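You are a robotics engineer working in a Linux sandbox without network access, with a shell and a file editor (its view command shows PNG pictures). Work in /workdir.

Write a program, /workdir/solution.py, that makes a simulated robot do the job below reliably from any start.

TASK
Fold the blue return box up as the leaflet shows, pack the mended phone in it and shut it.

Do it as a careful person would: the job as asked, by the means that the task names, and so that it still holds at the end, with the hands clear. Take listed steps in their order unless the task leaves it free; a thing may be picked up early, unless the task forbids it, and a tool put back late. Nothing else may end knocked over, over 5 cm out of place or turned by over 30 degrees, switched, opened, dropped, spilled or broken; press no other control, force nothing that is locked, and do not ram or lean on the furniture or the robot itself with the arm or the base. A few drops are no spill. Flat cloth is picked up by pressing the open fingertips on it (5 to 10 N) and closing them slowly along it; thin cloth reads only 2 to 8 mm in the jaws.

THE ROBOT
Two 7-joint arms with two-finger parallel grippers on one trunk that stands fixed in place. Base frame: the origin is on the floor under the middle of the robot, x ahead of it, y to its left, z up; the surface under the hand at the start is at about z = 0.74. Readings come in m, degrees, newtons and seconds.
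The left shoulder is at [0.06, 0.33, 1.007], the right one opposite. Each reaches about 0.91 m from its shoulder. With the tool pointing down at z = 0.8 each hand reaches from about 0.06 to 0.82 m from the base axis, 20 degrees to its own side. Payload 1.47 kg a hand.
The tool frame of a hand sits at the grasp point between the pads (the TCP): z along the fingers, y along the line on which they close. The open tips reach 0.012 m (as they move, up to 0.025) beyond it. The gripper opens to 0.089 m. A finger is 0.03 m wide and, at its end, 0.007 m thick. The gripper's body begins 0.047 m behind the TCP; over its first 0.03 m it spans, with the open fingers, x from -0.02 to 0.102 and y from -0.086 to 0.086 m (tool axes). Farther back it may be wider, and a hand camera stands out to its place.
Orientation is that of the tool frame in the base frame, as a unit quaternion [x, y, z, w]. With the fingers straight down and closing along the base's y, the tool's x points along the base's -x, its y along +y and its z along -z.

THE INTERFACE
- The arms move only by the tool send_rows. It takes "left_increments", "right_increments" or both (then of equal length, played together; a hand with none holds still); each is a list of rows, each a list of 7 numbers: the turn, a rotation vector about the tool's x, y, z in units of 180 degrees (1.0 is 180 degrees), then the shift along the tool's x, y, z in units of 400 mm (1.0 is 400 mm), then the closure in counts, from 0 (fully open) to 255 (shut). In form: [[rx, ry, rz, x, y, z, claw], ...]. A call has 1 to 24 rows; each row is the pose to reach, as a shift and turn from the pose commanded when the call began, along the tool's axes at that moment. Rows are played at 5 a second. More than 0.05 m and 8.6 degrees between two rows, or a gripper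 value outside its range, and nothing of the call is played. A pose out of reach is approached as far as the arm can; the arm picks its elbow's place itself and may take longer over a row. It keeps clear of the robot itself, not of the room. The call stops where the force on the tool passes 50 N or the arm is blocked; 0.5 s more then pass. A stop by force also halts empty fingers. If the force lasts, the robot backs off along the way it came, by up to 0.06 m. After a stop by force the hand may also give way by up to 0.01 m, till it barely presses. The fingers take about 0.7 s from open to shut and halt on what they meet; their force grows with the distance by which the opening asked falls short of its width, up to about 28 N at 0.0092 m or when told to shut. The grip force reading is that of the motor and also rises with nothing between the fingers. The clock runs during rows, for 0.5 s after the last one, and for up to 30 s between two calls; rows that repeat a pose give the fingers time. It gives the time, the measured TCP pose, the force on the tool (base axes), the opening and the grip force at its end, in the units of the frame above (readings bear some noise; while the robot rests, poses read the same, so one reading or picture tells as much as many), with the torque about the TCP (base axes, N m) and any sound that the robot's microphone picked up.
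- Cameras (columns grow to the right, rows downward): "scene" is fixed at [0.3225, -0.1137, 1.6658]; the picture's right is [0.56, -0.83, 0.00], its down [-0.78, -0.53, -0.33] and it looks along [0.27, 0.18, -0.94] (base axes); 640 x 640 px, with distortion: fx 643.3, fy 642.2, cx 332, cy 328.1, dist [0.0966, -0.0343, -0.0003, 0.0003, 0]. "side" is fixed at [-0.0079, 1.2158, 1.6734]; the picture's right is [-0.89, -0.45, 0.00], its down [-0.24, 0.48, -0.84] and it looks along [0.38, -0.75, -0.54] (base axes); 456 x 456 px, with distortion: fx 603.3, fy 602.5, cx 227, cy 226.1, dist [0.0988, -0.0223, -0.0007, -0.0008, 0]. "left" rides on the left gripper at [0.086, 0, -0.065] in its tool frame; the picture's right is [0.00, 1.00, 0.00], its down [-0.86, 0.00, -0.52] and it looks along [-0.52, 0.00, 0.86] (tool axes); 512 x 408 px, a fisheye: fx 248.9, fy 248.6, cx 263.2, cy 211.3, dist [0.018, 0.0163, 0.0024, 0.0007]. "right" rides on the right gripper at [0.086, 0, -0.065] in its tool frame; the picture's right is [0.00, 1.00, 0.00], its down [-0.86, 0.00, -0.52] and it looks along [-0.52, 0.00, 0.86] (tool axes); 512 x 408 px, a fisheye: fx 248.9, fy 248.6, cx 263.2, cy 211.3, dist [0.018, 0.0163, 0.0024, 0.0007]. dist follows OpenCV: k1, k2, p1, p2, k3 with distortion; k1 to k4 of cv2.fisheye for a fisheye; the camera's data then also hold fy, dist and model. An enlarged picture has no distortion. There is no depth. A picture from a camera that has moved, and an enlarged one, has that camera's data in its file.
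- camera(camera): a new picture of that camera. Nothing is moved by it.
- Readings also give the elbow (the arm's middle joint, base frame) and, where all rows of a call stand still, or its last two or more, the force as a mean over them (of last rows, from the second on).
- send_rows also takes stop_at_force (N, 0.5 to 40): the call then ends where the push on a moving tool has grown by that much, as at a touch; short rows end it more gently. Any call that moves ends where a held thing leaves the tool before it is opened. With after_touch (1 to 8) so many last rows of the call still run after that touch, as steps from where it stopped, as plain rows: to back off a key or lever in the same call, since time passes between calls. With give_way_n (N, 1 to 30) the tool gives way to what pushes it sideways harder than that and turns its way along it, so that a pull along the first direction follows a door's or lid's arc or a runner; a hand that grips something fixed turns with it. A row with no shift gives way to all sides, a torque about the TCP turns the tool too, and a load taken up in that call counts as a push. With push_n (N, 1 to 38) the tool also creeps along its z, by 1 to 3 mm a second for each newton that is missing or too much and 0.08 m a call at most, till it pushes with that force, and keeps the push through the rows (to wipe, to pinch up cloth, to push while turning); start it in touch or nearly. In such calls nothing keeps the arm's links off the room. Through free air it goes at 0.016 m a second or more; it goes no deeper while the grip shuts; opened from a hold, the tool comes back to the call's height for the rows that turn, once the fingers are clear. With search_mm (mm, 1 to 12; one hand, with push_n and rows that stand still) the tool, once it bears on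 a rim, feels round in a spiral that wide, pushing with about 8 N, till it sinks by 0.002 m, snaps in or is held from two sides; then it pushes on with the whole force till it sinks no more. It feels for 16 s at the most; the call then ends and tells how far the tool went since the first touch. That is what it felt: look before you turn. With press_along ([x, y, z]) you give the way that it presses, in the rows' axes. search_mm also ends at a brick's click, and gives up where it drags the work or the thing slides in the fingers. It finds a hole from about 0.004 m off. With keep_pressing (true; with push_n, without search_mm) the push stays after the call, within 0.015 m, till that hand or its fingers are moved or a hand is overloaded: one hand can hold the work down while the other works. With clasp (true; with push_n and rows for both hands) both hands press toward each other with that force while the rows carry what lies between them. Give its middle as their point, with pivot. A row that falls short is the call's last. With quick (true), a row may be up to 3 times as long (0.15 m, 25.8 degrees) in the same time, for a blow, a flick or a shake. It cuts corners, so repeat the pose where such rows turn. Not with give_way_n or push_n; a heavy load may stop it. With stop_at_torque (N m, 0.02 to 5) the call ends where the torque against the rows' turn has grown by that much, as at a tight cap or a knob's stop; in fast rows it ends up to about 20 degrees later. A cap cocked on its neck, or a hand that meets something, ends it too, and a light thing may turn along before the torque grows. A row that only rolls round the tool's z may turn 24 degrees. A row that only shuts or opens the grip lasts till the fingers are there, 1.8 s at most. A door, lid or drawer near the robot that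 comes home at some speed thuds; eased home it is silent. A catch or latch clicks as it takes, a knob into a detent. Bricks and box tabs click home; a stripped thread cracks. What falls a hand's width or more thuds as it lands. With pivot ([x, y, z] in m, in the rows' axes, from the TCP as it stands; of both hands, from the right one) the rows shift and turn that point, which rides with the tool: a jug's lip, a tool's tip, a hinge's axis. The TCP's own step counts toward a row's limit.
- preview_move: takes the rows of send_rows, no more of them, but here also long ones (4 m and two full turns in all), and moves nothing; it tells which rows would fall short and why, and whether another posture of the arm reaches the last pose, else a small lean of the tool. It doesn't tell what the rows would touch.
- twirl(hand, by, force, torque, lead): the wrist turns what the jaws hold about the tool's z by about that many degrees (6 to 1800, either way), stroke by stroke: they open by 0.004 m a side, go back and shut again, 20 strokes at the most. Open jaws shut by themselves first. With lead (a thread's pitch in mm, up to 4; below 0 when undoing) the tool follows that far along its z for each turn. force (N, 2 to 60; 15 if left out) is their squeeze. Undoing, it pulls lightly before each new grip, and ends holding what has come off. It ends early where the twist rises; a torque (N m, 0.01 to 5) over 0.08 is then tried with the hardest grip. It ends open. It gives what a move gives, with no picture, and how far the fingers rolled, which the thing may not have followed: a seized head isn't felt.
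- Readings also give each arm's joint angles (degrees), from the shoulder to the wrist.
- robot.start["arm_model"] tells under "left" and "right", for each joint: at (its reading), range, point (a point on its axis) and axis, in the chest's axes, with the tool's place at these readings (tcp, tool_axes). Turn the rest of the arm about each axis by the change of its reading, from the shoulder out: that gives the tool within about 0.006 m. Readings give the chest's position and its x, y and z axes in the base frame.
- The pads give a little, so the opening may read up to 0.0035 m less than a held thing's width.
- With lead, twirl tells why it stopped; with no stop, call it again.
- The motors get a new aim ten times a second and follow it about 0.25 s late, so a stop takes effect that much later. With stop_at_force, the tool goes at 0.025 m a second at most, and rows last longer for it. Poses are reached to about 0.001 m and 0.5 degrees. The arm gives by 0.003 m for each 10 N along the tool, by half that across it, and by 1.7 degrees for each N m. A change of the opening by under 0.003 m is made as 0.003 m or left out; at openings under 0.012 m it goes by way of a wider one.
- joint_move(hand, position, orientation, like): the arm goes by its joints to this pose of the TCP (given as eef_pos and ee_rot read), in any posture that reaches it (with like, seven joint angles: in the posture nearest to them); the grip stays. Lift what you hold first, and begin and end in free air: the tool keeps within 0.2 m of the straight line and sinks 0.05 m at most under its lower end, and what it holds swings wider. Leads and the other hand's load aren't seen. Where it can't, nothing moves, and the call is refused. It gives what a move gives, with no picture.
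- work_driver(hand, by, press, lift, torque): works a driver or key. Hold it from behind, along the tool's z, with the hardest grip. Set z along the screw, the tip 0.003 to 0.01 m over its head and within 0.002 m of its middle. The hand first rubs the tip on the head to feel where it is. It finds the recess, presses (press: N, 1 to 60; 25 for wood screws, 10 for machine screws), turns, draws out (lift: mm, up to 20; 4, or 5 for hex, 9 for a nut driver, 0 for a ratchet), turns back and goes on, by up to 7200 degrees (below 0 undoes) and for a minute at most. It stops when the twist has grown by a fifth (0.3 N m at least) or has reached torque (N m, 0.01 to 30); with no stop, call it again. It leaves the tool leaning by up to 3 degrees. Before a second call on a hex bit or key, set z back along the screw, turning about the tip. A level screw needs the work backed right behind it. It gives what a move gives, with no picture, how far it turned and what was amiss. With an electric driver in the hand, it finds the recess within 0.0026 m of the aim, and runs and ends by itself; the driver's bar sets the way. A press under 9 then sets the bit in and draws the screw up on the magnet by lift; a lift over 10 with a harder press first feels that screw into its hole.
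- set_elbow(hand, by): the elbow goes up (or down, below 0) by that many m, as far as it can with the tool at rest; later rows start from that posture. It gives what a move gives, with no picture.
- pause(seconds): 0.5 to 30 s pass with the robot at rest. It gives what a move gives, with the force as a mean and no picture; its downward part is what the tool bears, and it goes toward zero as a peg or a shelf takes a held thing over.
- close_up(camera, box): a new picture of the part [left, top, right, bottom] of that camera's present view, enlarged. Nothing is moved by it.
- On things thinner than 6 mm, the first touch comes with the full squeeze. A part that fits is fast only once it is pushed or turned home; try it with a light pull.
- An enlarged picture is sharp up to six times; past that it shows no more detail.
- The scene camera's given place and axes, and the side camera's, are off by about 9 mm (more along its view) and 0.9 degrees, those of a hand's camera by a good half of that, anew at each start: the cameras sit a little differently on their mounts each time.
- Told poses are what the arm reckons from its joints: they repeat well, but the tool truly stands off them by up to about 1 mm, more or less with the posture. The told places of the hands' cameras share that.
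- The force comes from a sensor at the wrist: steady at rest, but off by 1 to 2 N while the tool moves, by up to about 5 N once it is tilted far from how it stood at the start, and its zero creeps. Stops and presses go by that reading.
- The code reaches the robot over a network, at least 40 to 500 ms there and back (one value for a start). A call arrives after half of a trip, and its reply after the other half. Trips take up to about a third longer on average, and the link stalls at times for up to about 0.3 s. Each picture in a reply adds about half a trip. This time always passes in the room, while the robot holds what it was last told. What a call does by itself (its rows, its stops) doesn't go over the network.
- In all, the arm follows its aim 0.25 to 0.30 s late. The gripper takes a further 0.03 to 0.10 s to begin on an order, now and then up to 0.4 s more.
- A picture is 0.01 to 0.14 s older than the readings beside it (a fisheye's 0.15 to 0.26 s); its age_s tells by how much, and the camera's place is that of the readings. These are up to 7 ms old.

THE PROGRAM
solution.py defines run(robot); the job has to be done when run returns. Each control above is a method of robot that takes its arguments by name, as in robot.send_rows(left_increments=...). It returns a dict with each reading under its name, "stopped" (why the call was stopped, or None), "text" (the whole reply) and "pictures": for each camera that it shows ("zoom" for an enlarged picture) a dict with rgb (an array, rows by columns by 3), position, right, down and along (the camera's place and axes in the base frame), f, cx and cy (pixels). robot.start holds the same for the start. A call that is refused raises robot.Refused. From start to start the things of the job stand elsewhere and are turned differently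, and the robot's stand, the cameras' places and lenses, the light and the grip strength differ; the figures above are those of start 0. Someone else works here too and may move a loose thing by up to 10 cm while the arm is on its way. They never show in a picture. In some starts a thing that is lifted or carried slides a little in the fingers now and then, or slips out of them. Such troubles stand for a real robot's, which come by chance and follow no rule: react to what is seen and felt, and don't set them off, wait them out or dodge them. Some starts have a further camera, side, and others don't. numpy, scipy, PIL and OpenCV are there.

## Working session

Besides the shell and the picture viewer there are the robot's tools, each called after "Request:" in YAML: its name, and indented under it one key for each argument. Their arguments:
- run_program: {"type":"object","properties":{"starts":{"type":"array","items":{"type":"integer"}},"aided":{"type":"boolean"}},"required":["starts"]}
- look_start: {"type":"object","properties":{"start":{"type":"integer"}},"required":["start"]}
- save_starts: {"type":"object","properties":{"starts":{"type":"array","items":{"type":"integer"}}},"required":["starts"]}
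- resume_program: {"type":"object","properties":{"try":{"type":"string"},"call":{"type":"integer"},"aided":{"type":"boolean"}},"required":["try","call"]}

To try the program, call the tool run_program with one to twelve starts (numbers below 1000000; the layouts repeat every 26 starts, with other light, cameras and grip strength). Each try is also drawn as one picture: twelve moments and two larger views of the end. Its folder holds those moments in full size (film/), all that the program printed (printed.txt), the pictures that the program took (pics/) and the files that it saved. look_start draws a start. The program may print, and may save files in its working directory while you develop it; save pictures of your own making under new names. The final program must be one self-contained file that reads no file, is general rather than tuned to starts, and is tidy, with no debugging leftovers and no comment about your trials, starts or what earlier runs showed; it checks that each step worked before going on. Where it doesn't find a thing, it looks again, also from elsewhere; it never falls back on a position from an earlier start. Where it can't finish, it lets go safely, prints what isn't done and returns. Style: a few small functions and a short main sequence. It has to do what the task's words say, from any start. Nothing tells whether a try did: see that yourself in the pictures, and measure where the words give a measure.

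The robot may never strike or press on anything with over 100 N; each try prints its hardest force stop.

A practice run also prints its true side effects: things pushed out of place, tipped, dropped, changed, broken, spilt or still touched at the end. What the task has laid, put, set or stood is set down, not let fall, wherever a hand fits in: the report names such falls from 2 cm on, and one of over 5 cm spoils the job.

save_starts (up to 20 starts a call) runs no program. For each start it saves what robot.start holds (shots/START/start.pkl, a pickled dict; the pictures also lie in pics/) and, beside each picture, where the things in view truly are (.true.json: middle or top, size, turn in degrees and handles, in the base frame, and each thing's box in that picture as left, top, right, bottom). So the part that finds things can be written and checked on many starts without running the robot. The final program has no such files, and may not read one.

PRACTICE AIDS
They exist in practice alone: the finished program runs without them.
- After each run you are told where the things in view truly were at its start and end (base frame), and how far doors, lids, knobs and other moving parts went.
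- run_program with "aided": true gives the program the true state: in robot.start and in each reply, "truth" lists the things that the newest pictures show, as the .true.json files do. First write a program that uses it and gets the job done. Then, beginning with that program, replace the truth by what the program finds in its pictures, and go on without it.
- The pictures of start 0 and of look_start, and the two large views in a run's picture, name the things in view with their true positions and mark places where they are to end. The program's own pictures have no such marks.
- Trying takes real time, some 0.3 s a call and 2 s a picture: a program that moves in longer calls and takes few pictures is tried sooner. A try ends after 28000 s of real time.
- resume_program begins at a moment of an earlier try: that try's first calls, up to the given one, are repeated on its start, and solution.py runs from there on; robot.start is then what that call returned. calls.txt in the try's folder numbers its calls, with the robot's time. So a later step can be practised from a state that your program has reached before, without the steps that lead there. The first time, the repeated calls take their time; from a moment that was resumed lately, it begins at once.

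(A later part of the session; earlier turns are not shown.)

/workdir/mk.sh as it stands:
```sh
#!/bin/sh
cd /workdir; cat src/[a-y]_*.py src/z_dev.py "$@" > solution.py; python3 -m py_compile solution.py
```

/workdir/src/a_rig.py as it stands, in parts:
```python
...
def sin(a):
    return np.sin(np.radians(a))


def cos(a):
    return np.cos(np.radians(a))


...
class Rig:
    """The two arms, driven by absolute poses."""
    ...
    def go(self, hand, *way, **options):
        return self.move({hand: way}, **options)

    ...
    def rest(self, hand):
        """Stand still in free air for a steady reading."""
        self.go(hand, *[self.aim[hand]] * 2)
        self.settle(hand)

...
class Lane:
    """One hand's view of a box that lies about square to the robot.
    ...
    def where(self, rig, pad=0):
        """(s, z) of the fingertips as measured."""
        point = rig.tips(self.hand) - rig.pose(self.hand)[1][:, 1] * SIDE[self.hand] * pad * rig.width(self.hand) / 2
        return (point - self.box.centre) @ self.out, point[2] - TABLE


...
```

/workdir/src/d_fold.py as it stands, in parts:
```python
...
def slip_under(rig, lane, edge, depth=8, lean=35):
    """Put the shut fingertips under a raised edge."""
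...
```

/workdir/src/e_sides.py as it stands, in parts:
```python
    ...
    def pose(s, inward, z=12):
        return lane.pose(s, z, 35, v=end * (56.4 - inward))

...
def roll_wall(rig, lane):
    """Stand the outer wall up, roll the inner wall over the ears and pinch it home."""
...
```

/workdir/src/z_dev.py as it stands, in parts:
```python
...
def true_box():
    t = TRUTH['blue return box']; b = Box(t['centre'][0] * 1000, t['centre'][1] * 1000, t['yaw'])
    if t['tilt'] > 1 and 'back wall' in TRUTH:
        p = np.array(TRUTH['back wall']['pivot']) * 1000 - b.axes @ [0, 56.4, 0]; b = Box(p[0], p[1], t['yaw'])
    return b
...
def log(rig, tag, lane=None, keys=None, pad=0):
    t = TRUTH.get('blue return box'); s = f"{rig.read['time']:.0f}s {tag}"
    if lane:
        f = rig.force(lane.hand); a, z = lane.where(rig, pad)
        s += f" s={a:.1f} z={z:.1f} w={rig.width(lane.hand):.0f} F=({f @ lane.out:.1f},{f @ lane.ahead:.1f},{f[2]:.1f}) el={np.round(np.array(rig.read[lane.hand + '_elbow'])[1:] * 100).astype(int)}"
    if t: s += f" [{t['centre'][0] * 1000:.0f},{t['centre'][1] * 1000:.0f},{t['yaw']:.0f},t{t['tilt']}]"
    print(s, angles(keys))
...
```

```bash
cd /workdir && ls runs | tail -8 && cat runs/033_start6/printed.txt | tail -60 && cat runs/033_start6/calls.txt | tail -60 && cat dev/h1.py
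```

```text
027_start13
027_start6
028_start6
029_start6
030_start6
031_start6
032_start6
033_start6
219s hold s=15.1 z=2.7 w=0 F=(3.7,-4.2,20.3) el=[-24 124] [485,47,0,t0] fw=70 bw=13 l=0 tf=60
221s under s=204.8 z=19.7 w=0 F=(0.4,0.4,0.3) el=[ 38 124] [485,47,0,t0] fw=70 bw=14 l=0 tf=60
222s lid up s=192.3 z=56.3 w=0 F=(1.3,0.6,-0.4) el=[ 37 126] [485,47,0,t0] fw=70 bw=25 l=4 tf=60
224s lid up s=147.9 z=97.6 w=0 F=(2.1,1.1,-0.5) el=[ 35 128] [485,47,0,t0] fw=70 bw=45 l=10 tf=60
227s lid up s=66.9 z=106.4 w=0 F=(2.4,0.3,0.2) el=[ 32 129] [485,47,0,t0] fw=70 bw=82 l=8 tf=60
228s down s=64.8 z=37.9 w=0 F=(3.7,-0.5,2.1) el=[ 33 127] [485,47,0,t0] fw=70 bw=85 l=2 tf=60
230s push 100 s=56.9 z=36.5 w=0 F=(5.0,-0.1,2.3) el=[ 32 127] [486,47,0,t0] fw=70 bw=94 l=2 tf=60
230s push 110 s=51.1 z=35.5 w=0 F=(6.8,-0.9,4.0) el=[ 32 127] [486,47,0,t0] fw=70 bw=103 l=-2 tf=60
231s push 120 s=46.2 z=33.9 w=0 F=(8.5,-1.4,6.6) el=[ 32 127] [486,47,0,t0] fw=70 bw=110 l=-10 tf=53
232s push 130 s=40.8 z=31.6 w=0 F=(10.6,-2.4,10.1) el=[ 32 126] [486,47,0,t0] fw=70 bw=119 l=-20 tf=42
232s holder s=14.6 z=2.8 w=0 F=(1.9,-1.7,18.1) el=[-25 124] [486,47,0,t0] fw=70 bw=119 l=-20 tf=42
257s off s=239.3 z=120.1 w=0 F=(0.5,0.3,-0.1) el=[ 33 130] [486,46,0,t0] fw=70 bw=68 l=-9 tf=47
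264s pinched 2.8 [485,41,0,t0] fw=90 bw=65 l=-9 tf=47
271s swivelled [482,75,89,t0] fw=70 bw=63 l=-9 tf=47
274s turned [482,75,89,t0] bw=63 fw=70 l=-9 lbe=0 lfe=0 liw=-0 llw=88 low=0 lwt=-0 rbe=0 rfe=0 riw=-0 rlw=89 row=0 rwt=0 tf=47
280s hold s=16.1 z=2.8 w=0 F=(-0.7,-1.6,14.2) el=[ 29 126] [482,75,89,t0] fw=70 bw=63 lfe=0 lbe=0 low=0 lwt=-0 liw=-0
286s ear s=75.3 z=12.6 w=0 F=(0.8,-0.2,0.4) el=[-28 124] [483,75,89,t0] fw=70 bw=63 lfe=133 lbe=0 low=0 lwt=-0 liw=-0
288s off s=175.5 z=70.1 w=0 F=(0.3,0.2,0.1) el=[-32 128] [483,75,89,t0] fw=70 bw=63 lfe=67 lbe=0 low=0 lwt=-0 liw=-0
294s ear s=76.2 z=13.0 w=0 F=(1.0,-0.6,0.5) el=[-28 126] [483,75,89,t0] fw=70 bw=68 lfe=66 lbe=135 low=0 lwt=-0 liw=-0
296s off s=175.4 z=70.1 w=0 F=(0.4,-0.4,0.2) el=[-31 129] [483,75,89,t0] fw=70 bw=67 lfe=66 lbe=68 low=0 lwt=-0 liw=-0
301s table -1.0 s=209.6 z=1.0 w=45 F=(-0.2,-1.5,3.7) el=[-28 127] [483,75,89,t0] fw=70 bw=67 lfe=66 lbe=68 low=0 lwt=-0 liw=-0
303s edge 199.0 s=200.3 z=0.8 w=46 F=(2.7,-0.5,4.3) el=[-28 126] [483,75,89,t0] fw=70 bw=67 lfe=66 lbe=68 low=0 lwt=-0 liw=-0
304s edge 196.8 s=199.6 z=0.7 w=46 F=(4.8,-1.8,5.3) el=[-28 126] [483,75,89,t0] fw=70 bw=67 lfe=66 lbe=68 low=0 lwt=-0 liw=-0
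305s edge 195.8 s=199.5 z=0.7 w=46 F=(5.4,-0.7,5.1) el=[-28 126] [483,75,89,t0] fw=70 bw=67 lfe=66 lbe=68 low=0 lwt=-0 liw=-0
310s lifted s=173.3 z=65.9 w=45 F=(-0.1,-0.4,0.2) el=[-30 129] [483,75,89,t0] fw=70 bw=67 lfe=66 lbe=68 low=0 lwt=0 liw=0
314s rest s=219.4 z=6.2 w=0 F=(0.4,-0.2,0.7) el=[-33 127] [483,75,89,t0] fw=70 bw=67 lfe=66 lbe=68 low=0 lwt=0 liw=0
320s up s=103.8 z=81.6 w=0 F=(0.4,-0.3,0.5) el=[-30 128] [483,75,89,t0] fw=70 bw=67 lfe=66 lbe=68 low=0 lwt=-0 liw=-0
321s roll 10 s=98.4 z=86.6 w=25 F=(0.2,-0.2,0.3) el=[-30 128] [483,75,89,t0] fw=70 bw=67 lfe=66 lbe=68 low=0 lwt=-0 liw=-0
322s roll 35 s=81.8 z=82.6 w=50 F=(-0.4,-0.0,-0.2) el=[-29 128] [483,75,89,t0] fw=70 bw=67 lfe=66 lbe=68 low=0 lwt=-0 liw=-0
323s roll 65 s=67.7 z=68.8 w=50 F=(-0.1,-0.3,0.6) el=[-28 127] [483,75,89,t0] fw=70 bw=67 lfe=66 lbe=68 low=0 lwt=-0 liw=-0
324s roll 90 s=62.7 z=55.0 w=50 F=(0.1,-0.1,0.4) el=[-27 127] [483,75,89,t0] fw=70 bw=67 lfe=66 lbe=68 low=0 lwt=-0 liw=-0
326s roll 105 s=63.5 z=46.6 w=40 F=(-0.1,-0.3,0.2) el=[-26 126] [483,75,89,t0] fw=70 bw=67 lfe=66 lbe=68 low=0 lwt=-0 liw=-0
327s roll 120 s=63.8 z=37.5 w=36 F=(0.1,-0.3,0.2) el=[-25 126] [483,75,89,t0] fw=70 bw=67 lfe=66 lbe=68 low=0 lwt=-0 liw=-0
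329s roll 135 s=65.8 z=27.5 w=32 F=(-0.3,-0.5,0.6) el=[-24 125] [483,75,89,t0] fw=70 bw=67 lfe=66 lbe=68 low=0 lwt=-0 liw=-0
330s roll 150 s=72.1 z=20.5 w=26 F=(-0.3,-0.1,0.1) el=[-23 125] [483,75,89,t0] fw=70 bw=67 lfe=66 lbe=68 low=0 lwt=-0 liw=-0
331s roll 165 s=80.4 z=15.0 w=18 F=(-0.1,-0.1,0.1) el=[-23 125] [483,75,89,t0] fw=70 bw=67 lfe=66 lbe=68 low=0 lwt=-0 liw=-0
332s pinch s=95.3 z=14.7 w=0 F=(-0.2,-0.0,0.2) el=[-23 125] [483,75,89,t0] fw=70 bw=67 lfe=66 lbe=68 low=0 lwt=-0 liw=-0
336s free s=94.9 z=85.3 w=35 F=(-0.1,-0.1,0.3) el=[-25 127] [483,75,89,t0] fw=67 bw=67 lfe=64 lbe=63 low=0 lwt=-0 liw=-0
339s end [482,76,89,t0] bw=67 fw=67 l=-9 lbe=63 lfe=64 liw=-0 llw=87 low=0 lwt=-0 rbe=0 rfe=0 riw=-0 rlw=89 row=0 rwt=-0 tf=47
91 214.2 s send_rows
92 216.4 s send_rows
93 218.9 s send_rows
94 221.2 s send_rows
95 222.4 s send_rows
96 224.3 s send_rows
97 226.6 s send_rows
98 228.4 s send_rows
99 229.5 s send_rows
100 230.3 s send_rows
101 231.2 s send_rows
102 232.1 s send_rows
103 252.7 s pause
104 257.3 s send_rows
105 258.8 s send_rows
106 259.6 s send_rows
107 260.7 s send_rows
108 262.0 s send_rows
109 263.8 s send_rows
110 266.8 s send_rows
111 268.3 s send_rows
112 269.8 s send_rows
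113 270.6 s send_rows
114 273.8 s send_rows
115 276.1 s send_rows
116 277.5 s send_rows
117 280.0 s send_rows
118 282.7 s send_rows
119 285.9 s send_rows
120 288.0 s send_rows
121 290.7 s send_rows
122 293.9 s send_rows
123 296.0 s send_rows
124 298.1 s send_rows
125 299.1 s send_rows
126 300.8 s send_rows
127 302.7 s send_rows
128 303.9 s send_rows
129 305.2 s send_rows
130 310.1 s send_rows
131 312.0 s send_rows
132 313.4 s send_rows
133 314.5 s send_rows
134 316.2 s send_rows
135 320.0 s send_rows
136 321.1 s send_rows
137 322.2 s send_rows
138 323.4 s send_rows
139 324.5 s send_rows
140 325.9 s send_rows
141 327.3 s send_rows
142 328.8 s send_rows
143 330.2 s send_rows
144 331.1 s send_rows
145 332.3 s send_rows
146 333.8 s send_rows
147 335.3 s send_rows
148 336.1 s send_rows
149 337.8 s send_rows
150 338.6 s send_rows
def run(robot):
    global K
    rig = Rig(robot); K = 'low lwt liw'
    for h in SIDE: park(rig, h)
    rig.go('left', Lane(true_box(), 'left').pose(215, 40, 6))
    quiet = globals()['log']; globals()['log'] = lambda *a: None
    for lean, force, keep in ((15, 22, 1), (15, 12, 1), (35, 22, 1), (35, 12, 1), (0, 12, 1), (15, 22, 0), (25, 16, 0)):
        box = true_box(); W, H = Lane(box, 'left'), Lane(box, 'right')
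        if keep: hold(rig, H, 15, force, lean)
        else:
            rig.go('right', H.pose(15, 30, lean), H.pose(15, 9, lean)); rig.rest('right')
            toward = np.array([60, -330, 0]) - rig.tips('right') * [1, 1, 0]; al = 0.4 * toward / np.linalg.norm(toward) - UP
            rig.go('right', *[rig.shifted('right', al * (5.5 + force / 2.2))] * 3, step=4)
        F = []
        for i in range(3):
            rig.go('left', *[rig.aim['left']] * 2); F.append(round(rig.force('right')[2], 1))
        box = true_box(); W = Lane(box, 'left'); y0 = box.centre[1]
        P = lambda s, z: W.pose(s, z, 6, 45, 1)
        rig.go('left', P(210, 20), P(210, 7)); rig.rest('left'); rig.go('left', P(210, 0.3)); out = []
        for pre in (2, 5, 8, 11, 14):
            rig.go('left', *[P(201.5 - pre, 0.3)] * 3, step=3)
            f = rig.force('left'); out.append(f"{f @ W.out:.1f}/{f[2]:.0f}@{W.where(rig, 1)[0]:.1f}(h{rig.force('right')[2]:.0f})")
        print(lean, force, keep, F, rig.force('right'), *out)
        rig.go('left', P(215, 1), P(215, 30)); rig.rise(['right'], 30)
    globals()['log'] = quiet
    box = true_box(); W, H = Lane(box, 'left'), Lane(box, 'right'); hold(rig, H, 15, 12, 25)
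    box = true_box(); W = Lane(box, 'left')
    for lean, z0, step in ((6, -1, 10), (6, -1, 2), (10, -0.5, 2), (0, -1.5, 2)):
        P = lambda s, z: W.pose(s, z, lean, 45 if lean else 88, 1)
        rig.go('left', P(210, 20), P(210, 7)); rig.rest('left'); rig.go('left', P(210, z0)); rig.go('left', *[P(196, z0)] * 3, step=3); log(rig, f'lean {lean}', W, K, 1)
        for z in (4, 8, 16): rig.go('left', P(196 - z * z / 206, z), step=step); log(rig, f' z {z}', W, K, 1)
        rig.go('left', P(215, 16))
```

```bash
cd /workdir && cat runs/032_start6/printed.txt | tail -40; cat dev/film.py dev/mont.py; ls runs/033_start6 runs/033_start6/film
```

```text
15 22 1 [np.float64(25.6), np.float64(25.5), np.float64(25.6)] [-2.2 -3.5 26.1] 2.0/2@200.5(h25) 4.2/2@198.8(h25) 7.6/2@198.9(h26) 12.6/2@198.6(h26) 14.3/1@197.9(h26)
15 12 1 [np.float64(14.1), np.float64(14.3), np.float64(14.3)] [-2.6 -4.5 15.2] 1.5/3@199.4(h14) 5.2/2@198.7(h14) 8.2/0@198.3(h14) 9.0/2@196.1(h15) 11.0/0@195.2(h15)
  STOP stopped in row 3 (right hand): the force on the tool passed its limit at 50 N (the readings are from
35 22 1 [np.float64(25.6), np.float64(25.6), np.float64(25.5)] [-0.5 -1.6  3.4] 1.6/2@200.8(h26) 4.3/2@198.9(h26) 7.0/2@198.9(h26) 11.9/1@198.6(h26) -0.2/2@195.6(h3)
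35 12 1 [np.float64(13.1), np.float64(13.0), np.float64(13.0)] [-3.  -5.3 15.8] 1.3/2@200.2(h13) 3.7/3@198.8(h13) 7.4/1@198.6(h13) 9.1/1@196.5(h15) 10.4/0@194.5(h16)
0 12 1 [np.float64(13.0), np.float64(12.8), np.float64(12.8)] [-2.7 -4.3 14.9] 0.9/2@200.3(h13) 3.4/1@198.6(h13) 6.8/0@197.8(h14) 8.8/0@196.0(h14) 10.0/1@194.0(h15)
15 22 0 [np.float64(13.1), np.float64(13.2), np.float64(13.1)] [-1.9 -5.1 15.3] 0.5/0@200.3(h13) 3.2/0@198.6(h13) 7.5/0@198.3(h13) 9.1/0@196.2(h15) 12.2/0@195.8(h15)
25 16 0 [np.float64(10.3), np.float64(10.4), np.float64(10.4)] [-1.6 -5.1 12.3] 0.5/0@199.3(h10) 3.6/1@198.5(h10) 6.8/0@197.9(h11) 8.4/0@195.9(h12) 9.3/0@194.0(h12)
162s hold s=17.9 z=2.7 w=0 F=(2.6,-1.3,14.2) el=[-24 124] [452,83,-96,t0] low=0 lwt=0 liw=0
168s lean 6 s=198.3 z=0.7 w=46 F=(4.1,-0.3,4.6) el=[ 35 128] [452,83,-96,t0] low=0 lwt=0 liw=0
168s  z 4 s=198.1 z=4.2 w=46 F=(4.0,1.9,-0.2) el=[ 35 128] [452,83,-96,t0] low=2 lwt=1 liw=0
169s  z 8 s=197.6 z=8.5 w=46 F=(3.8,1.8,0.0) el=[ 35 128] [452,83,-96,t0] low=3 lwt=2 liw=2
170s  z 16 s=196.8 z=16.4 w=46 F=(3.2,1.8,-0.1) el=[ 34 129] [452,83,-96,t0] low=6 lwt=4 liw=3
176s lean 6 s=198.3 z=0.9 w=46 F=(3.3,-0.3,4.7) el=[ 35 128] [452,83,-96,t0] low=0 lwt=1 liw=1
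177s  z 4 s=198.1 z=4.2 w=46 F=(3.0,2.0,0.2) el=[ 35 128] [452,83,-96,t0] low=2 lwt=1 liw=1
179s  z 8 s=197.8 z=8.1 w=46 F=(3.0,0.6,0.0) el=[ 35 128] [452,83,-95,t0] low=3 lwt=2 liw=1
180s  z 16 s=197.0 z=16.0 w=46 F=(3.2,0.7,-0.5) el=[ 34 129] [452,83,-95,t0] low=6 lwt=4 liw=3
186s lean 10 s=198.1 z=1.1 w=46 F=(3.7,-0.7,5.2) el=[ 36 128] [452,83,-95,t0] low=0 lwt=1 liw=1
188s  z 4 s=197.8 z=3.6 w=46 F=(4.5,2.0,0.1) el=[ 35 128] [452,83,-95,t0] low=1 lwt=1 liw=1
189s  z 8 s=197.6 z=7.1 w=46 F=(4.6,1.6,0.3) el=[ 35 128] [452,83,-95,t0] low=3 lwt=2 liw=1
190s  z 16 s=196.8 z=14.9 w=46 F=(4.1,0.2,0.1) el=[ 35 128] [452,83,-95,t0] low=5 lwt=4 liw=4
197s lean 0 s=199.3 z=0.6 w=89 F=(3.9,0.4,4.9) el=[ 34 127] [452,83,-95,t0] low=0 lwt=1 liw=1
  STOP stopped in row 3 (left hand): the held thing left the tool; the commanded pose is now the measured o
199s  z 4 s=198.5 z=3.6 w=86 F=(1.7,0.1,0.4) el=[ 34 128] [452,83,-95,t0] low=1 lwt=2 liw=1
200s  z 8 s=197.9 z=8.5 w=87 F=(5.7,2.3,0.3) el=[ 34 128] [452,83,-95,t0] low=3 lwt=2 liw=2
202s  z 16 s=196.6 z=16.0 w=87 F=(5.3,1.5,0.2) el=[ 34 128] [452,83,-95,t0] low=5 lwt=5 liw=4
import sys,glob,cv2,numpy as np
d=sorted(glob.glob(f'/workdir/runs/{sys.argv[1]}*'))[-1]
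F=sorted(glob.glob(d+'/film/*.png')); idx=eval(sys.argv[2]) if len(sys.argv)>2 else range(len(F))
I=[]
for k in idx:
    i=cv2.imread(F[k]); i=i[:,120:520] if i.shape[1]==640 and i.shape[0]==400 else cv2.resize(i,(400,400)); i=i.copy(); cv2.putText(i,F[k].split('/')[-1][:-4],(4,16),0,0.5,(0,0,255),1); I.append(i)
c=min(4,len(I))
while len(I)%c: I.append(np.zeros_like(I[0]))
cv2.imwrite('/workdir/dev/v.png',np.vstack([np.hstack(I[i:i+c]) for i in range(0,len(I),c)]))
import sys,glob,cv2,numpy as np
# mont.py rundir pattern cols size
d=sorted(glob.glob(f'/workdir/runs/{sys.argv[1]}*'))[-1]; pat=sys.argv[2] if len(sys.argv)>2 else '*zoom'
cols=int(sys.argv[3]) if len(sys.argv)>3 else 2; sz=int(sys.argv[4]) if len(sys.argv)>4 else 500
F=sorted(glob.glob(f'{d}/pics/{pat}.png'))
if len(sys.argv)>5: F=eval('F['+sys.argv[5]+']')
I=[]
for f in F:
    i=cv2.imread(f); s=sz/max(i.shape[:2]); i=cv2.resize(i,None,fx=s,fy=s,interpolation=cv2.INTER_AREA); o=np.zeros((sz,sz,3),np.uint8); o[:i.shape[0],:i.shape[1]]=(255*(i/255.)**0.7).astype(np.uint8)[:sz,:sz]
    cv2.putText(o,f.split('/')[-1][:-4],(4,16),0,0.5,(0,0,255),1); I.append(o)
while len(I)%cols: I.append(np.zeros_like(I[0]))
cv2.imwrite('/workdir/dev/v.png',np.vstack([np.hstack(I[i:i+cols]) for i in range(0,len(I),cols)]))
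runs/033_start6:
calls.txt
film
film.png
printed.txt
solution.py

runs/033_start6/film:
00_210s.png
01_222s.png
02_222s.png
03_253s.png
04_267s.png
05_283s.png
06_283s.png
07_298s.png
08_314s.png
09_331s.png
10_331s.png
11_339s.png
```

```bash
cd /workdir && cat > dev/l1.py <<'EOF'
def run(robot):
    global K
    rig = Rig(robot); K = 'low lwt liw'
    W = Lane(true_box(), 'right')
    log(rig, 'start', W, K, 1)
    P = lambda s, z, lean=6: W.pose(s, z, lean, 45, 1)
    rig.go('right', P(212, 3), P(212, 8)); rig.rest('right'); log(rig, 'free', W, K, 1)
    for lean, z0, pre, step in ((6, -1, 196, 10), (6, -1, 196, 1), (12, -1, 195, 2), (6, 0.5, 194, 2)):
        P = lambda s, z: W.pose(s, z, lean, 45, 1)
        rig.go('right', P(212, 20), P(212, 7)); rig.rest('right'); rig.go('right', P(210, z0)); rig.go('right', *[P(pre, z0)] * 3, step=3); log(rig, f'lean {lean}', W, K, 1)
        for z in (1, 2, 4, 8, 16): rig.go('right', P(pre - z * z / 206, z), step=step); log(rig, f' z {z}', W, K, 1)
        rig.go('right', P(215, 16))
EOF
./mk.sh dev/l1.py
```

```text
(no output)
```

Request:
resume_program:
  try: "033_start6"
  call: 125
  aided: true

```text
start 6: the program ran to its end; ended at 349 s after 42 calls; force stops 0; side effects: return box is still touched; picture: runs/034_start6/film.png
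truly, at the start (base frame, m): blue return box middle [0.458, 0.104, 0.741], turned -96.0 degrees; mended phone middle [0.56, -0.242, 0.748], turned 41.0 degrees; blue return box inside top [0.462, 0.104, 0.743], turned -96.0 degrees; blue return box left inner wall middle [0.475, 0.28, 0.741], turned to 0.0 degrees (shut 90.0, open 0.0); blue return box left wall top middle [0.473, 0.253, 0.741], turned to 0.0 degrees (shut 90.0, open 0.0); blue return box left outer wall middle [0.47, 0.226, 0.741], turned to 0.0 degrees (shut 90.0, open 0.0); blue return box left back ear middle [0.548, 0.215, 0.741], turned to 0.0 degrees (shut 90.0, open 0.0); blue return box right inner wall middle [0.44, -0.072, 0.741], turned to 0.0 degrees (shut 90.0, open 0.0); blue return box left front ear middle [0.391, 0.231, 0.741], turned to -0.0 degrees (shut 90.0, open 0.0); blue return box left lid wing middle [0.629, 0.192, 0.741], turned to 0.0 degrees (shut 90.0, open 0.0); blue return box right wall top middle [0.443, -0.045, 0.741], turned to 0.0 degrees (shut 90.0, open 0.0); blue return box right outer wall middle [0.445, -0.018, 0.741], turned to 0.0 degrees (shut 90.0, open 0.0); blue return box back wall middle [0.538, 0.096, 0.741], turned to -0.0 degrees (shut 90.0, open 0.0); blue return box right front ear middle [0.367, -0.007, 0.741], turned to -0.0 degrees (shut 90.0, open 0.0); blue return box right back ear middle [0.525, -0.022, 0.741], turned to 0.0 degrees (shut 90.0, open 0.0); blue return box front wall middle [0.378, 0.112, 0.741], turned to 0.0 degrees (shut 90.0, open 0.0)
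truly, at the end (base frame, m): blue return box middle [0.483, 0.076, 0.741], turned 89.0 degrees; mended phone middle [0.56, -0.242, 0.748], turned 41.0 degrees; blue return box inside top [0.479, 0.076, 0.743], turned 89.0 degrees; blue return box left inner wall middle [0.479, -0.101, 0.742], turned to 0.8 degrees (shut 90.0, open 0.0); blue return box left wall top middle [0.48, -0.074, 0.742], turned to 0.6 degrees (shut 90.0, open 0.0); blue return box back wall middle [0.417, 0.077, 0.764], turned to 66.9 degrees (shut 90.0, open 0.0); blue return box front wall middle [0.548, 0.075, 0.764], turned to 69.7 degrees (shut 90.0, open 0.0); blue return box left outer wall middle [0.48, -0.047, 0.742], turned to 0.1 degrees (shut 90.0, open 0.0); blue return box left front ear middle [0.524, -0.03, 0.771], turned to 66.5 degrees (shut 90.0, open 0.0); blue return box left back ear middle [0.436, -0.027, 0.771], turned to 67.8 degrees (shut 90.0, open 0.0); blue return box right outer wall middle [0.485, 0.198, 0.742], turned to 0.4 degrees (shut 90.0, open 0.0); blue return box right back ear middle [0.42, 0.197, 0.762], turned to 0.2 degrees (shut 90.0, open 0.0); blue return box right front ear middle [0.55, 0.194, 0.763], turned to 0.1 degrees (shut 90.0, open 0.0); blue return box lid middle [0.379, 0.078, 0.832], turned to -8.6 degrees (shut 90.0, open 0.0); blue return box right wall top middle [0.486, 0.226, 0.742], turned to -0.0 degrees (shut 90.0, open 0.0); blue return box right lid wing middle [0.394, 0.165, 0.843], turned to 89.1 degrees (shut 90.0, open 0.0)
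truly, parts that move: blue return box left inner wall turns from 90 (shut) to 0 (open) degrees: 0 at the start, 0 to 4.2 on the way, 0.8 at the end; blue return box left wall top turns from 90 (shut) to 0 (open) degrees: 0 at the start, 0 to 4.7 on the way, 0.6 at the end; blue return box left outer wall turns from 90 (shut) to 0 (open) degrees: 0 at the start, 0 to 5 on the way, 0.1 at the end; blue return box left back ear turns from 90 (shut) to 0 (open) degrees: 0 at the start, 0 to 134.9 on the way, 67.8 at the end; blue return box right inner wall turns from 90 (shut) to 0 (open) degrees: 0 at the start, 0 to 0 on the way, -0 at the end; blue return box left front ear turns from 90 (shut) to 0 (open) degrees: -0 at the start, -0 to 132.7 on the way, 66.5 at the end; blue return box left lid wing turns from 90 (shut) to 0 (open) degrees: 0 at the start, 0 to 87.6 on the way, 87.5 at the end; blue return box right wall top turns from 90 (shut) to 0 (open) degrees: 0 at the start, 0 to 0 on the way, -0 at the end
299s start s=209.4 z=7.7 w=45 F=(-0.2,-0.3,0.6) el=[-28 127] [483,75,89,t0] low=0 lwt=-0 liw=-0
301s free s=211.7 z=7.2 w=45 F=(-0.1,-0.5,0.1) el=[-28 127] [483,75,89,t0] low=0 lwt=-0 liw=-0
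306s lean 6 s=199.6 z=0.9 w=46 F=(5.2,-0.2,5.1) el=[-28 126] [483,75,89,t0] low=0 lwt=-0 liw=-0
307s  z 1 s=199.6 z=0.8 w=46 F=(4.7,1.3,1.7) el=[-28 126] [483,75,89,t0] low=0 lwt=-0 liw=-0
308s  z 2 s=199.6 z=0.9 w=46 F=(4.6,0.3,0.4) el=[-28 126] [483,75,89,t0] low=0 lwt=-0 liw=-0
309s  z 4 s=199.2 z=2.9 w=46 F=(4.4,0.2,0.8) el=[-28 126] [483,75,89,t0] low=1 lwt=0 liw=0
310s  z 8 s=199.0 z=6.9 w=46 F=(4.5,1.0,0.3) el=[-28 127] [483,75,89,t0] low=2 lwt=2 liw=1
311s  z 16 s=197.9 z=14.8 w=46 F=(4.5,0.7,0.7) el=[-28 127] [483,75,89,t0] low=4 lwt=4 liw=4
317s lean 6 s=199.4 z=0.7 w=46 F=(5.3,-0.3,5.8) el=[-28 126] [483,75,89,t0] low=0 lwt=1 liw=1
318s  z 1 s=199.3 z=0.8 w=46 F=(4.9,1.3,1.8) el=[-28 126] [483,75,89,t0] low=0 lwt=1 liw=1
319s  z 2 s=199.2 z=1.0 w=46 F=(4.5,1.4,0.3) el=[-28 126] [483,75,89,t0] low=0 lwt=1 liw=1
320s  z 4 s=199.1 z=2.6 w=46 F=(4.7,0.6,0.3) el=[-28 127] [483,75,89,t0] low=1 lwt=1 liw=1
322s  z 8 s=198.8 z=6.6 w=46 F=(4.5,1.0,0.0) el=[-28 127] [483,75,89,t0] low=3 lwt=2 liw=1
324s  z 16 s=197.6 z=14.8 w=46 F=(4.8,0.9,0.8) el=[-28 127] [483,76,89,t0] low=5 lwt=4 liw=4
330s lean 12 s=198.6 z=1.1 w=46 F=(5.5,-0.2,5.1) el=[-29 127] [483,76,89,t0] low=0 lwt=1 liw=1
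331s  z 1 s=198.5 z=1.2 w=46 F=(5.5,1.1,1.5) el=[-29 127] [483,76,89,t0] low=0 lwt=1 liw=1
332s  z 2 s=198.5 z=1.6 w=46 F=(5.3,1.6,0.0) el=[-29 127] [483,76,89,t0] low=0 lwt=1 liw=1
333s  z 4 s=198.4 z=3.5 w=46 F=(5.1,1.5,0.5) el=[-29 127] [483,76,89,t0] low=1 lwt=1 liw=1
335s  z 8 s=198.3 z=6.9 w=46 F=(4.7,-0.1,0.4) el=[-29 127] [483,76,89,t0] low=2 lwt=2 liw=2
336s  z 16 s=197.1 z=15.2 w=46 F=(5.0,0.5,0.8) el=[-29 127] [483,76,89,t0] low=5 lwt=4 liw=4
342s lean 6 s=198.5 z=0.6 w=46 F=(5.9,-1.1,4.0) el=[-27 126] [483,76,89,t0] low=0 lwt=1 liw=1
343s  z 1 s=198.5 z=0.7 w=46 F=(6.2,-0.8,2.7) el=[-27 126] [483,76,89,t0] low=0 lwt=1 liw=1
344s  z 2 s=198.4 z=0.7 w=46 F=(5.9,-0.1,0.6) el=[-27 126] [483,76,89,t0] low=0 lwt=1 liw=1
345s  z 4 s=198.5 z=2.7 w=46 F=(5.7,0.1,0.4) el=[-27 126] [483,76,89,t0] low=1 lwt=1 liw=1
346s  z 8 s=198.3 z=6.4 w=46 F=(5.6,0.3,0.5) el=[-28 127] [483,76,89,t0] low=2 lwt=2 liw=1
348s  z 16 s=196.8 z=14.9 w=46 F=(5.5,-0.2,0.4) el=[-28 127] [483,76,89,t0] low=4 lwt=5 liw=4
```

```bash
cd /workdir && cat > dev/l1.py <<'EOF'
def run(robot):
    global K
    rig = Rig(robot); K = 'low lwt liw'
    W = Lane(true_box(), 'right')
    P = lambda s, z, lean=6: W.pose(s, z, lean, 45, 1)
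    rig.go('right', P(212, 3), P(212, 8)); rig.rest('right')
    for rate, top, n, first in ((0.45, 8, 5, 0), (0, 8, 5, 0), (0.45, 8, 13, 0), (0.45, 8, 5, 1), (0, 8, 3, 1), (0.45, 14, 8, 1)):
        rig.go('right', P(212, 20), P(212, 7)); rig.rest('right'); rig.go('right', P(210, -1)); rig.go('right', *[P(195.8, -1)] * 3, step=3); log(rig, f'rate {rate} n {n} first {first}', W, K, 1)
        if first: rig.go('right', P(195.8, 4), step=2)
        z = 0.7 + 3.3 * first
        rig.go('right', *[P(98.3 + 97.5 * cos(a), z + 103 * sin(a), 6 + rate * a) for a in np.linspace(0, top, n)], step=10); log(rig, '  up', W, K, 1)
        rig.go('right', P(215, 30))
EOF
./mk.sh dev/l1.py
```

```text
(no output)
```

Request:
resume_program:
  try: "033_start6"
  call: 125
  aided: true

```text
start 6: the program ran to its end; ended at 353 s after 41 calls; force stops 0; side effects: return box is still touched; picture: runs/035_start6/film.png
truly, at the start (base frame, m): blue return box middle [0.458, 0.104, 0.741], turned -96.0 degrees; mended phone middle [0.56, -0.242, 0.748], turned 41.0 degrees; blue return box inside top [0.462, 0.104, 0.743], turned -96.0 degrees; blue return box left inner wall middle [0.475, 0.28, 0.741], turned to 0.0 degrees (shut 90.0, open 0.0); blue return box left wall top middle [0.473, 0.253, 0.741], turned to 0.0 degrees (shut 90.0, open 0.0); blue return box left outer wall middle [0.47, 0.226, 0.741], turned to 0.0 degrees (shut 90.0, open 0.0); blue return box left back ear middle [0.548, 0.215, 0.741], turned to 0.0 degrees (shut 90.0, open 0.0); blue return box right inner wall middle [0.44, -0.072, 0.741], turned to 0.0 degrees (shut 90.0, open 0.0); blue return box left front ear middle [0.391, 0.231, 0.741], turned to -0.0 degrees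 (shut 90.0, open 0.0); blue return box left lid wing middle [0.629, 0.192, 0.741], turned to 0.0 degrees (shut 90.0, open 0.0); blue return box right wall top middle [0.443, -0.045, 0.741], turned to 0.0 degrees (shut 90.0, open 0.0); blue return box right outer wall middle [0.445, -0.018, 0.741], turned to 0.0 degrees (shut 90.0, open 0.0); blue return box back wall middle [0.538, 0.096, 0.741], turned to -0.0 degrees (shut 90.0, open 0.0); blue return box right front ear middle [0.367, -0.007, 0.741], turned to -0.0 degrees (shut 90.0, open 0.0); blue return box right back ear middle [0.525, -0.022, 0.741], turned to 0.0 degrees (shut 90.0, open 0.0); blue return box front wall middle [0.378, 0.112, 0.741], turned to 0.0 degrees (shut 90.0, open 0.0)
truly, at the end (base frame, m): blue return box middle [0.483, 0.076, 0.741], turned 89.0 degrees; mended phone middle [0.56, -0.242, 0.748], turned 41.0 degrees; blue return box inside top [0.479, 0.076, 0.743], turned 89.0 degrees; blue return box left inner wall middle [0.479, -0.101, 0.742], turned to 0.3 degrees (shut 90.0, open 0.0); blue return box back wall middle [0.417, 0.077, 0.764], turned to 66.9 degrees (shut 90.0, open 0.0); blue return box left wall top middle [0.479, -0.074, 0.742], turned to 0.3 degrees (shut 90.0, open 0.0); blue return box front wall middle [0.547, 0.074, 0.764], turned to 69.7 degrees (shut 90.0, open 0.0); blue return box left outer wall middle [0.48, -0.047, 0.742], turned to 0.1 degrees (shut 90.0, open 0.0); blue return box right outer wall middle [0.485, 0.198, 0.742], turned to 0.4 degrees (shut 90.0, open 0.0); blue return box left front ear middle [0.524, -0.03, 0.771], turned to 66.5 degrees (shut 90.0, open 0.0); blue return box left back ear middle [0.436, -0.027, 0.771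], turned to 67.8 degrees (shut 90.0, open 0.0); blue return box right back ear middle [0.42, 0.197, 0.762], turned to 0.2 degrees (shut 90.0, open 0.0); blue return box right front ear middle [0.55, 0.194, 0.763], turned to 0.1 degrees (shut 90.0, open 0.0); blue return box lid middle [0.378, 0.078, 0.832], turned to -8.6 degrees (shut 90.0, open 0.0); blue return box right wall top middle [0.486, 0.226, 0.742], turned to -0.0 degrees (shut 90.0, open 0.0); blue return box right lid wing middle [0.394, 0.165, 0.843], turned to 89.0 degrees (shut 90.0, open 0.0)
truly, parts that move: blue return box left inner wall turns from 90 (shut) to 0 (open) degrees: 0 at the start, 0 to 6.1 on the way, 0.3 at the end; blue return box left wall top turns from 90 (shut) to 0 (open) degrees: 0 at the start, 0 to 7 on the way, 0.3 at the end; blue return box left outer wall turns from 90 (shut) to 0 (open) degrees: 0 at the start, 0 to 10.4 on the way, 0.1 at the end; blue return box left back ear turns from 90 (shut) to 0 (open) degrees: 0 at the start, 0 to 67.9 on the way, 67.8 at the end; blue return box right inner wall turns from 90 (shut) to 0 (open) degrees: 0 at the start, 0 to 0 on the way, 0 at the end; blue return box left front ear turns from 90 (shut) to 0 (open) degrees: -0 at the start, -0 to 66.5 on the way, 66.5 at the end; blue return box left lid wing turns from 90 (shut) to 0 (open) degrees: 0 at the start, 0 to 0 on the way, 0 at the end; blue return box right wall top turns from 90 (shut) to 0 (open) degrees: 0 at the start, 0 to 0 on the way, -0 at the end
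306s rate 0.45 n 5 first 0 s=199.6 z=0.9 w=46 F=(5.2,-0.2,5.1) el=[-28 126] [483,75,89,t0] low=0 lwt=-0 liw=-0
308s   up s=198.2 z=13.6 w=46 F=(4.6,-0.0,0.4) el=[-28 127] [483,75,89,t0] low=4 lwt=4 liw=3
314s rate 0 n 5 first 0 s=199.2 z=0.7 w=46 F=(5.0,-0.1,5.1) el=[-27 126] [483,75,89,t0] low=0 lwt=1 liw=1
316s   up s=197.9 z=14.3 w=46 F=(4.0,0.6,0.0) el=[-28 127] [483,75,89,t0] low=5 lwt=4 liw=3
322s rate 0.45 n 13 first 0 s=198.9 z=0.7 w=46 F=(5.4,-0.0,5.3) el=[-28 126] [483,75,89,t0] low=0 lwt=1 liw=1
325s   up s=197.5 z=14.5 w=46 F=(3.8,0.1,0.2) el=[-29 127] [483,76,89,t0] low=5 lwt=4 liw=3
331s rate 0.45 n 5 first 1 s=198.7 z=0.7 w=46 F=(4.9,-0.2,5.3) el=[-28 126] [483,76,89,t0] low=0 lwt=1 liw=1
334s   up s=196.7 z=18.0 w=46 F=(3.2,0.4,0.2) el=[-29 127] [483,76,89,t0] low=6 lwt=5 liw=4
340s rate 0 n 3 first 1 s=198.9 z=0.6 w=46 F=(4.4,-0.3,4.9) el=[-28 126] [483,76,89,t0] low=0 lwt=0 liw=1
342s   up s=196.9 z=17.0 w=46 F=(3.0,0.7,0.2) el=[-28 127] [483,76,89,t0] low=6 lwt=4 liw=4
348s rate 0.45 n 8 first 1 s=198.9 z=0.7 w=46 F=(4.1,-0.4,4.9) el=[-28 126] [483,76,89,t0] low=0 lwt=1 liw=1
352s   up s=193.7 z=29.1 w=46 F=(2.3,0.4,0.1) el=[-29 128] [483,76,89,t0] low=10 lwt=7 liw=6
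```

```bash
cd /workdir && cat > dev/l2.py <<'EOF'
def run(robot):
    global K
    rig = Rig(robot); K = 'fw bw lfe lbe low lwt liw'
    W = Lane(true_box(), 'right')
    P = lambda s, z, lean=6: W.pose(s, z, lean, 45, 1)
    rig.go('right', P(212, 3), P(212, 8)); rig.rest('right')
    rig.go('right', P(210, -1)); rig.go('right', *[P(195.8, -1)] * 3, step=3); log(rig, 'edge', W, K, 1)
    A, S, L = (0, 14, 25, 35, 50, 65), (0, 2.5, 6, 12, 18, 20), (6, 12, 25, 35, 35, 30)
    for a0, a1 in ((0, 8), (8, 14), (14, 20), (20, 25), (25, 30), (30, 35), (35, 42), (42, 50), (50, 65)):
        rig.go('right', *[P(98.3 + (97.5 - np.interp(a, A, S)) * cos(a), 0.7 + (103 - np.interp(a, A, S)) * sin(a), np.interp(a, A, L)) for a in np.linspace(a0, a1, 4)[1:]], step=10); log(rig, f'  up {a1}', W, K, 1)
    s, z = W.where(rig, 1)
    rig.go('right', P(s + 25, z + 5, 30), P(s + 60, z, 30), W.pose(225, 60, 35), step=15); log(rig, 'off', W, K)
    rig.robot.camera(camera='right')
    slip_under(rig, W, 195, 15); log(rig, 'under', W, K)
    roll_wall(rig, Lane(true_box(), 'right'))
EOF
./mk.sh dev/l2.py
```

```text
(no output)
```

Request:
resume_program:
  try: "033_start6"
  call: 125
  aided: true

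```text
start 6: the program ran to its end; ended at 345 s after 32 calls; force stops 0; side effects: return box is still touched; picture: runs/036_start6/film.png
truly, at the start (base frame, m): blue return box middle [0.458, 0.104, 0.741], turned -96.0 degrees; mended phone middle [0.56, -0.242, 0.748], turned 41.0 degrees; blue return box inside top [0.462, 0.104, 0.743], turned -96.0 degrees; blue return box left inner wall middle [0.475, 0.28, 0.741], turned to 0.0 degrees (shut 90.0, open 0.0); blue return box left wall top middle [0.473, 0.253, 0.741], turned to 0.0 degrees (shut 90.0, open 0.0); blue return box left outer wall middle [0.47, 0.226, 0.741], turned to 0.0 degrees (shut 90.0, open 0.0); blue return box left back ear middle [0.548, 0.215, 0.741], turned to 0.0 degrees (shut 90.0, open 0.0); blue return box right inner wall middle [0.44, -0.072, 0.741], turned to 0.0 degrees (shut 90.0, open 0.0); blue return box left front ear middle [0.391, 0.231, 0.741], turned to -0.0 degrees (shut 90.0, open 0.0); blue return box left lid wing middle [0.629, 0.192, 0.741], turned to 0.0 degrees (shut 90.0, open 0.0); blue return box right wall top middle [0.443, -0.045, 0.741], turned to 0.0 degrees (shut 90.0, open 0.0); blue return box right outer wall middle [0.445, -0.018, 0.741], turned to 0.0 degrees (shut 90.0, open 0.0); blue return box back wall middle [0.538, 0.096, 0.741], turned to -0.0 degrees (shut 90.0, open 0.0); blue return box right front ear middle [0.367, -0.007, 0.741], turned to -0.0 degrees (shut 90.0, open 0.0); blue return box right back ear middle [0.525, -0.022, 0.741], turned to 0.0 degrees (shut 90.0, open 0.0); blue return box front wall middle [0.378, 0.112, 0.741], turned to 0.0 degrees (shut 90.0, open 0.0)
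truly, at the end (base frame, m): blue return box middle [0.484, 0.074, 0.741], turned 89.0 degrees; mended phone middle [0.56, -0.242, 0.748], turned 41.0 degrees; blue return box inside top [0.48, 0.074, 0.743], turned 89.0 degrees; blue return box left inner wall middle [0.482, -0.036, 0.803], turned to 57.5 degrees (shut 90.0, open 0.0); blue return box back wall middle [0.417, 0.075, 0.763], turned to 65.4 degrees (shut 90.0, open 0.0); blue return box front wall middle [0.55, 0.073, 0.763], turned to 64.7 degrees (shut 90.0, open 0.0); blue return box left wall top middle [0.482, -0.053, 0.784], turned to 25.8 degrees (shut 90.0, open 0.0); blue return box left back ear middle [0.437, -0.028, 0.772], turned to 71.0 degrees (shut 90.0, open 0.0); blue return box left outer wall middle [0.482, -0.038, 0.761], turned to 54.7 degrees (shut 90.0, open 0.0); blue return box left front ear middle [0.528, -0.03, 0.772], turned to 70.6 degrees (shut 90.0, open 0.0); blue return box left lid wing middle [0.389, -0.013, 0.842], turned to 87.4 degrees (shut 90.0, open 0.0); blue return box right outer wall middle [0.485, 0.196, 0.742], turned to 0.9 degrees (shut 90.0, open 0.0); blue return box right back ear middle [0.419, 0.194, 0.762], turned to 0.2 degrees (shut 90.0, open 0.0); blue return box right front ear middle [0.551, 0.193, 0.762], turned to 0.1 degrees (shut 90.0, open 0.0); blue return box lid middle [0.377, 0.075, 0.831], turned to -8.6 degrees (shut 90.0, open 0.0); blue return box right wall top middle [0.485, 0.224, 0.742], turned to -0.0 degrees (shut 90.0, open 0.0)
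truly, parts that move: blue return box left inner wall turns from 90 (shut) to 0 (open) degrees: 0 at the start, 0 to 109.1 on the way, 57.5 at the end; blue return box left wall top turns from 90 (shut) to 0 (open) degrees: 0 at the start, 0 to 67 on the way, 25.8 at the end; blue return box left outer wall turns from 90 (shut) to 0 (open) degrees: 0 at the start, 0 to 99.4 on the way, 54.7 at the end; blue return box left back ear turns from 90 (shut) to 0 (open) degrees: 0 at the start, 0 to 119 on the way, 71 at the end; blue return box right inner wall turns from 90 (shut) to 0 (open) degrees: 0 at the start, 0 to 0 on the way, 0 at the end; blue return box left front ear turns from 90 (shut) to 0 (open) degrees: -0 at the start, -0 to 111.9 on the way, 70.6 at the end; blue return box left lid wing turns from 90 (shut) to 0 (open) degrees: 0 at the start, 0 to 87.5 on the way, 87.4 at the end; blue return box right wall top turns from 90 (shut) to 0 (open) degrees: 0 at the start, 0 to 0 on the way, -0 at the end
6,89,t0] fw=70 bw=67 lfe=66 lbe=68 low=10 lwt=40 liw=14
313s   up 42 s=160.7 z=60.3 w=45 F=(2.3,0.7,0.7) el=[-31 128] [483,76,89,t0] fw=70 bw=67 lfe=66 lbe=68 low=13 lwt=47 liw=14
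314s   up 50 s=150.3 z=66.6 w=45 F=(2.0,0.6,0.9) el=[-31 128] [483,76,89,t0] fw=70 bw=67 lfe=66 lbe=68 low=18 lwt=53 liw=14
316s   up 65 s=131.6 z=76.4 w=45 F=(1.8,-1.7,0.5) el=[-30 128] [483,76,89,t0] fw=70 bw=67 lfe=66 lbe=68 low=30 lwt=58 liw=13
318s off s=225.2 z=60.9 w=0 F=(0.7,-0.6,0.6) el=[-33 129] [483,76,89,t0] fw=70 bw=67 lfe=66 lbe=68 low=9 lwt=26 liw=0
321s rest s=213.4 z=6.2 w=0 F=(0.3,-0.7,0.5) el=[-33 127] [483,76,89,t0] fw=70 bw=67 lfe=66 lbe=68 low=9 lwt=26 liw=0
322s under s=180.7 z=5.7 w=0 F=(0.0,0.0,0.2) el=[-32 126] [483,76,89,t0] fw=70 bw=67 lfe=66 lbe=68 low=10 lwt=26 liw=0
327s up s=105.4 z=82.3 w=0 F=(1.2,0.4,1.1) el=[-30 128] [483,76,89,t0] fw=66 bw=64 lfe=76 lbe=75 low=62 lwt=49 liw=7
328s roll 10 s=98.5 z=86.5 w=25 F=(0.8,-0.6,0.9) el=[-30 128] [483,76,89,t0] fw=66 bw=64 lfe=78 lbe=77 low=66 lwt=48 liw=7
329s roll 35 s=83.4 z=83.2 w=50 F=(0.7,0.1,2.2) el=[-29 128] [483,76,89,t0] fw=66 bw=64 lfe=79 lbe=79 low=69 lwt=57 liw=10
331s roll 65 s=68.3 z=69.8 w=50 F=(0.8,-1.0,2.7) el=[-28 127] [483,76,89,t0] fw=65 bw=63 lfe=84 lbe=85 low=76 lwt=67 liw=14
332s roll 90 s=63.0 z=57.3 w=50 F=(0.2,-1.1,4.9) el=[-28 127] [483,76,89,t0] fw=65 bw=63 lfe=84 lbe=88 low=79 lwt=46 liw=52
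  STOP stopped in row 1 (right hand): the held thing left the tool; the commanded pose is now the measured 
334s roll 105 s=63.4 z=50.7 w=40 F=(0.4,0.0,3.9) el=[-27 126] [483,76,89,t0] fw=65 bw=65 lfe=99 lbe=108 low=92 lwt=36 liw=61
335s roll 120 s=59.0 z=46.0 w=37 F=(-2.2,-4.3,13.8) el=[-26 126] [483,76,89,t0] fw=66 bw=68 lfe=111 lbe=119 low=99 lwt=25 liw=74
336s roll 135 s=59.4 z=44.8 w=35 F=(2.7,-11.1,28.9) el=[-25 126] [483,76,89,t0] fw=66 bw=68 lfe=112 lbe=118 low=99 lwt=20 liw=80
338s roll 150 s=60.6 z=44.8 w=32 F=(3.3,-14.6,40.7) el=[-24 125] [483,76,89,t0] fw=66 bw=68 lfe=111 lbe=116 low=99 lwt=15 liw=86
338s roll 165 s=61.0 z=44.7 w=32 F=(-1.2,-13.6,43.7) el=[-24 125] [483,76,89,t0] fw=66 bw=67 lfe=111 lbe=114 low=99 lwt=14 liw=88
340s pinch s=78.5 z=43.8 w=32 F=(-4.9,-14.8,47.3) el=[-24 126] [483,76,89,t0] fw=66 bw=67 lfe=109 lbe=110 low=98 lwt=9 liw=94
  STOP stopped in row 3 (right hand): the held thing left the tool; the commanded pose is now the measured 
345s free s=94.6 z=85.0 w=35 F=(0.0,-0.4,0.1) el=[-25 127] [484,74,89,t0] fw=65 bw=65 lfe=71 lbe=71 low=55 lwt=26 liw=58
```

```bash
cd /workdir && head -12 runs/036_start6/printed.txt; ls runs/036_start6/film runs/036_start6/pics; python3 dev/film.py 036 "range(4,12)"
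```

```text
304s edge s=199.6 z=0.7 w=46 F=(5.2,-1.7,5.8) el=[-27 126] [483,75,89,t0] fw=70 bw=67 lfe=66 lbe=68 low=0 lwt=-0 liw=-0
305s   up 8 s=198.0 z=13.5 w=46 F=(5.4,-0.1,0.6) el=[-28 127] [483,75,89,t0] fw=70 bw=67 lfe=66 lbe=68 low=4 lwt=4 liw=4
307s   up 14 s=195.1 z=24.3 w=46 F=(4.9,-0.2,1.1) el=[-29 127] [483,75,89,t0] fw=70 bw=67 lfe=66 lbe=68 low=7 lwt=8 liw=7
308s   up 20 s=190.4 z=33.8 w=46 F=(6.5,-0.7,1.9) el=[-30 128] [483,76,89,t0] fw=70 bw=67 lfe=66 lbe=68 low=8 lwt=12 liw=12
309s   up 25 s=185.0 z=42.4 w=46 F=(5.6,-0.1,1.9) el=[-31 128] [483,76,89,t0] fw=70 bw=67 lfe=66 lbe=68 low=11 lwt=17 liw=14
310s   up 30 s=177.8 z=48.5 w=46 F=(3.8,-0.5,1.7) el=[-31 128] [483,76,89,t0] fw=70 bw=67 lfe=66 lbe=68 low=9 lwt=30 liw=15
312s   up 35 s=170.5 z=53.8 w=46 F=(3.0,-0.3,1.2) el=[-32 128] [483,76,89,t0] fw=70 bw=67 lfe=66 lbe=68 low=10 lwt=40 liw=14
313s   up 42 s=160.7 z=60.3 w=45 F=(2.3,0.7,0.7) el=[-31 128] [483,76,89,t0] fw=70 bw=67 lfe=66 lbe=68 low=13 lwt=47 liw=14
314s   up 50 s=150.3 z=66.6 w=45 F=(2.0,0.6,0.9) el=[-31 128] [483,76,89,t0] fw=70 bw=67 lfe=66 lbe=68 low=18 lwt=53 liw=14
316s   up 65 s=131.6 z=76.4 w=45 F=(1.8,-1.7,0.5) el=[-30 128] [483,76,89,t0] fw=70 bw=67 lfe=66 lbe=68 low=30 lwt=58 liw=13
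318s off s=225.2 z=60.9 w=0 F=(0.7,-0.6,0.6) el=[-33 129] [483,76,89,t0] fw=70 bw=67 lfe=66 lbe=68 low=9 lwt=26 liw=0
321s rest s=213.4 z=6.2 w=0 F=(0.3,-0.7,0.5) el=[-33 127] [483,76,89,t0] fw=70 bw=67 lfe=66 lbe=68 low=9 lwt=26 liw=0
runs/036_start6/film:
00_298s.png
01_298s.png
02_314s.png
03_314s.png
04_314s.png
05_314s.png
06_332s.png
07_332s.png
08_332s.png
09_332s.png
10_345s.png
11_345s.png

runs/036_start6/pics:
175_right.json
175_right.png
```

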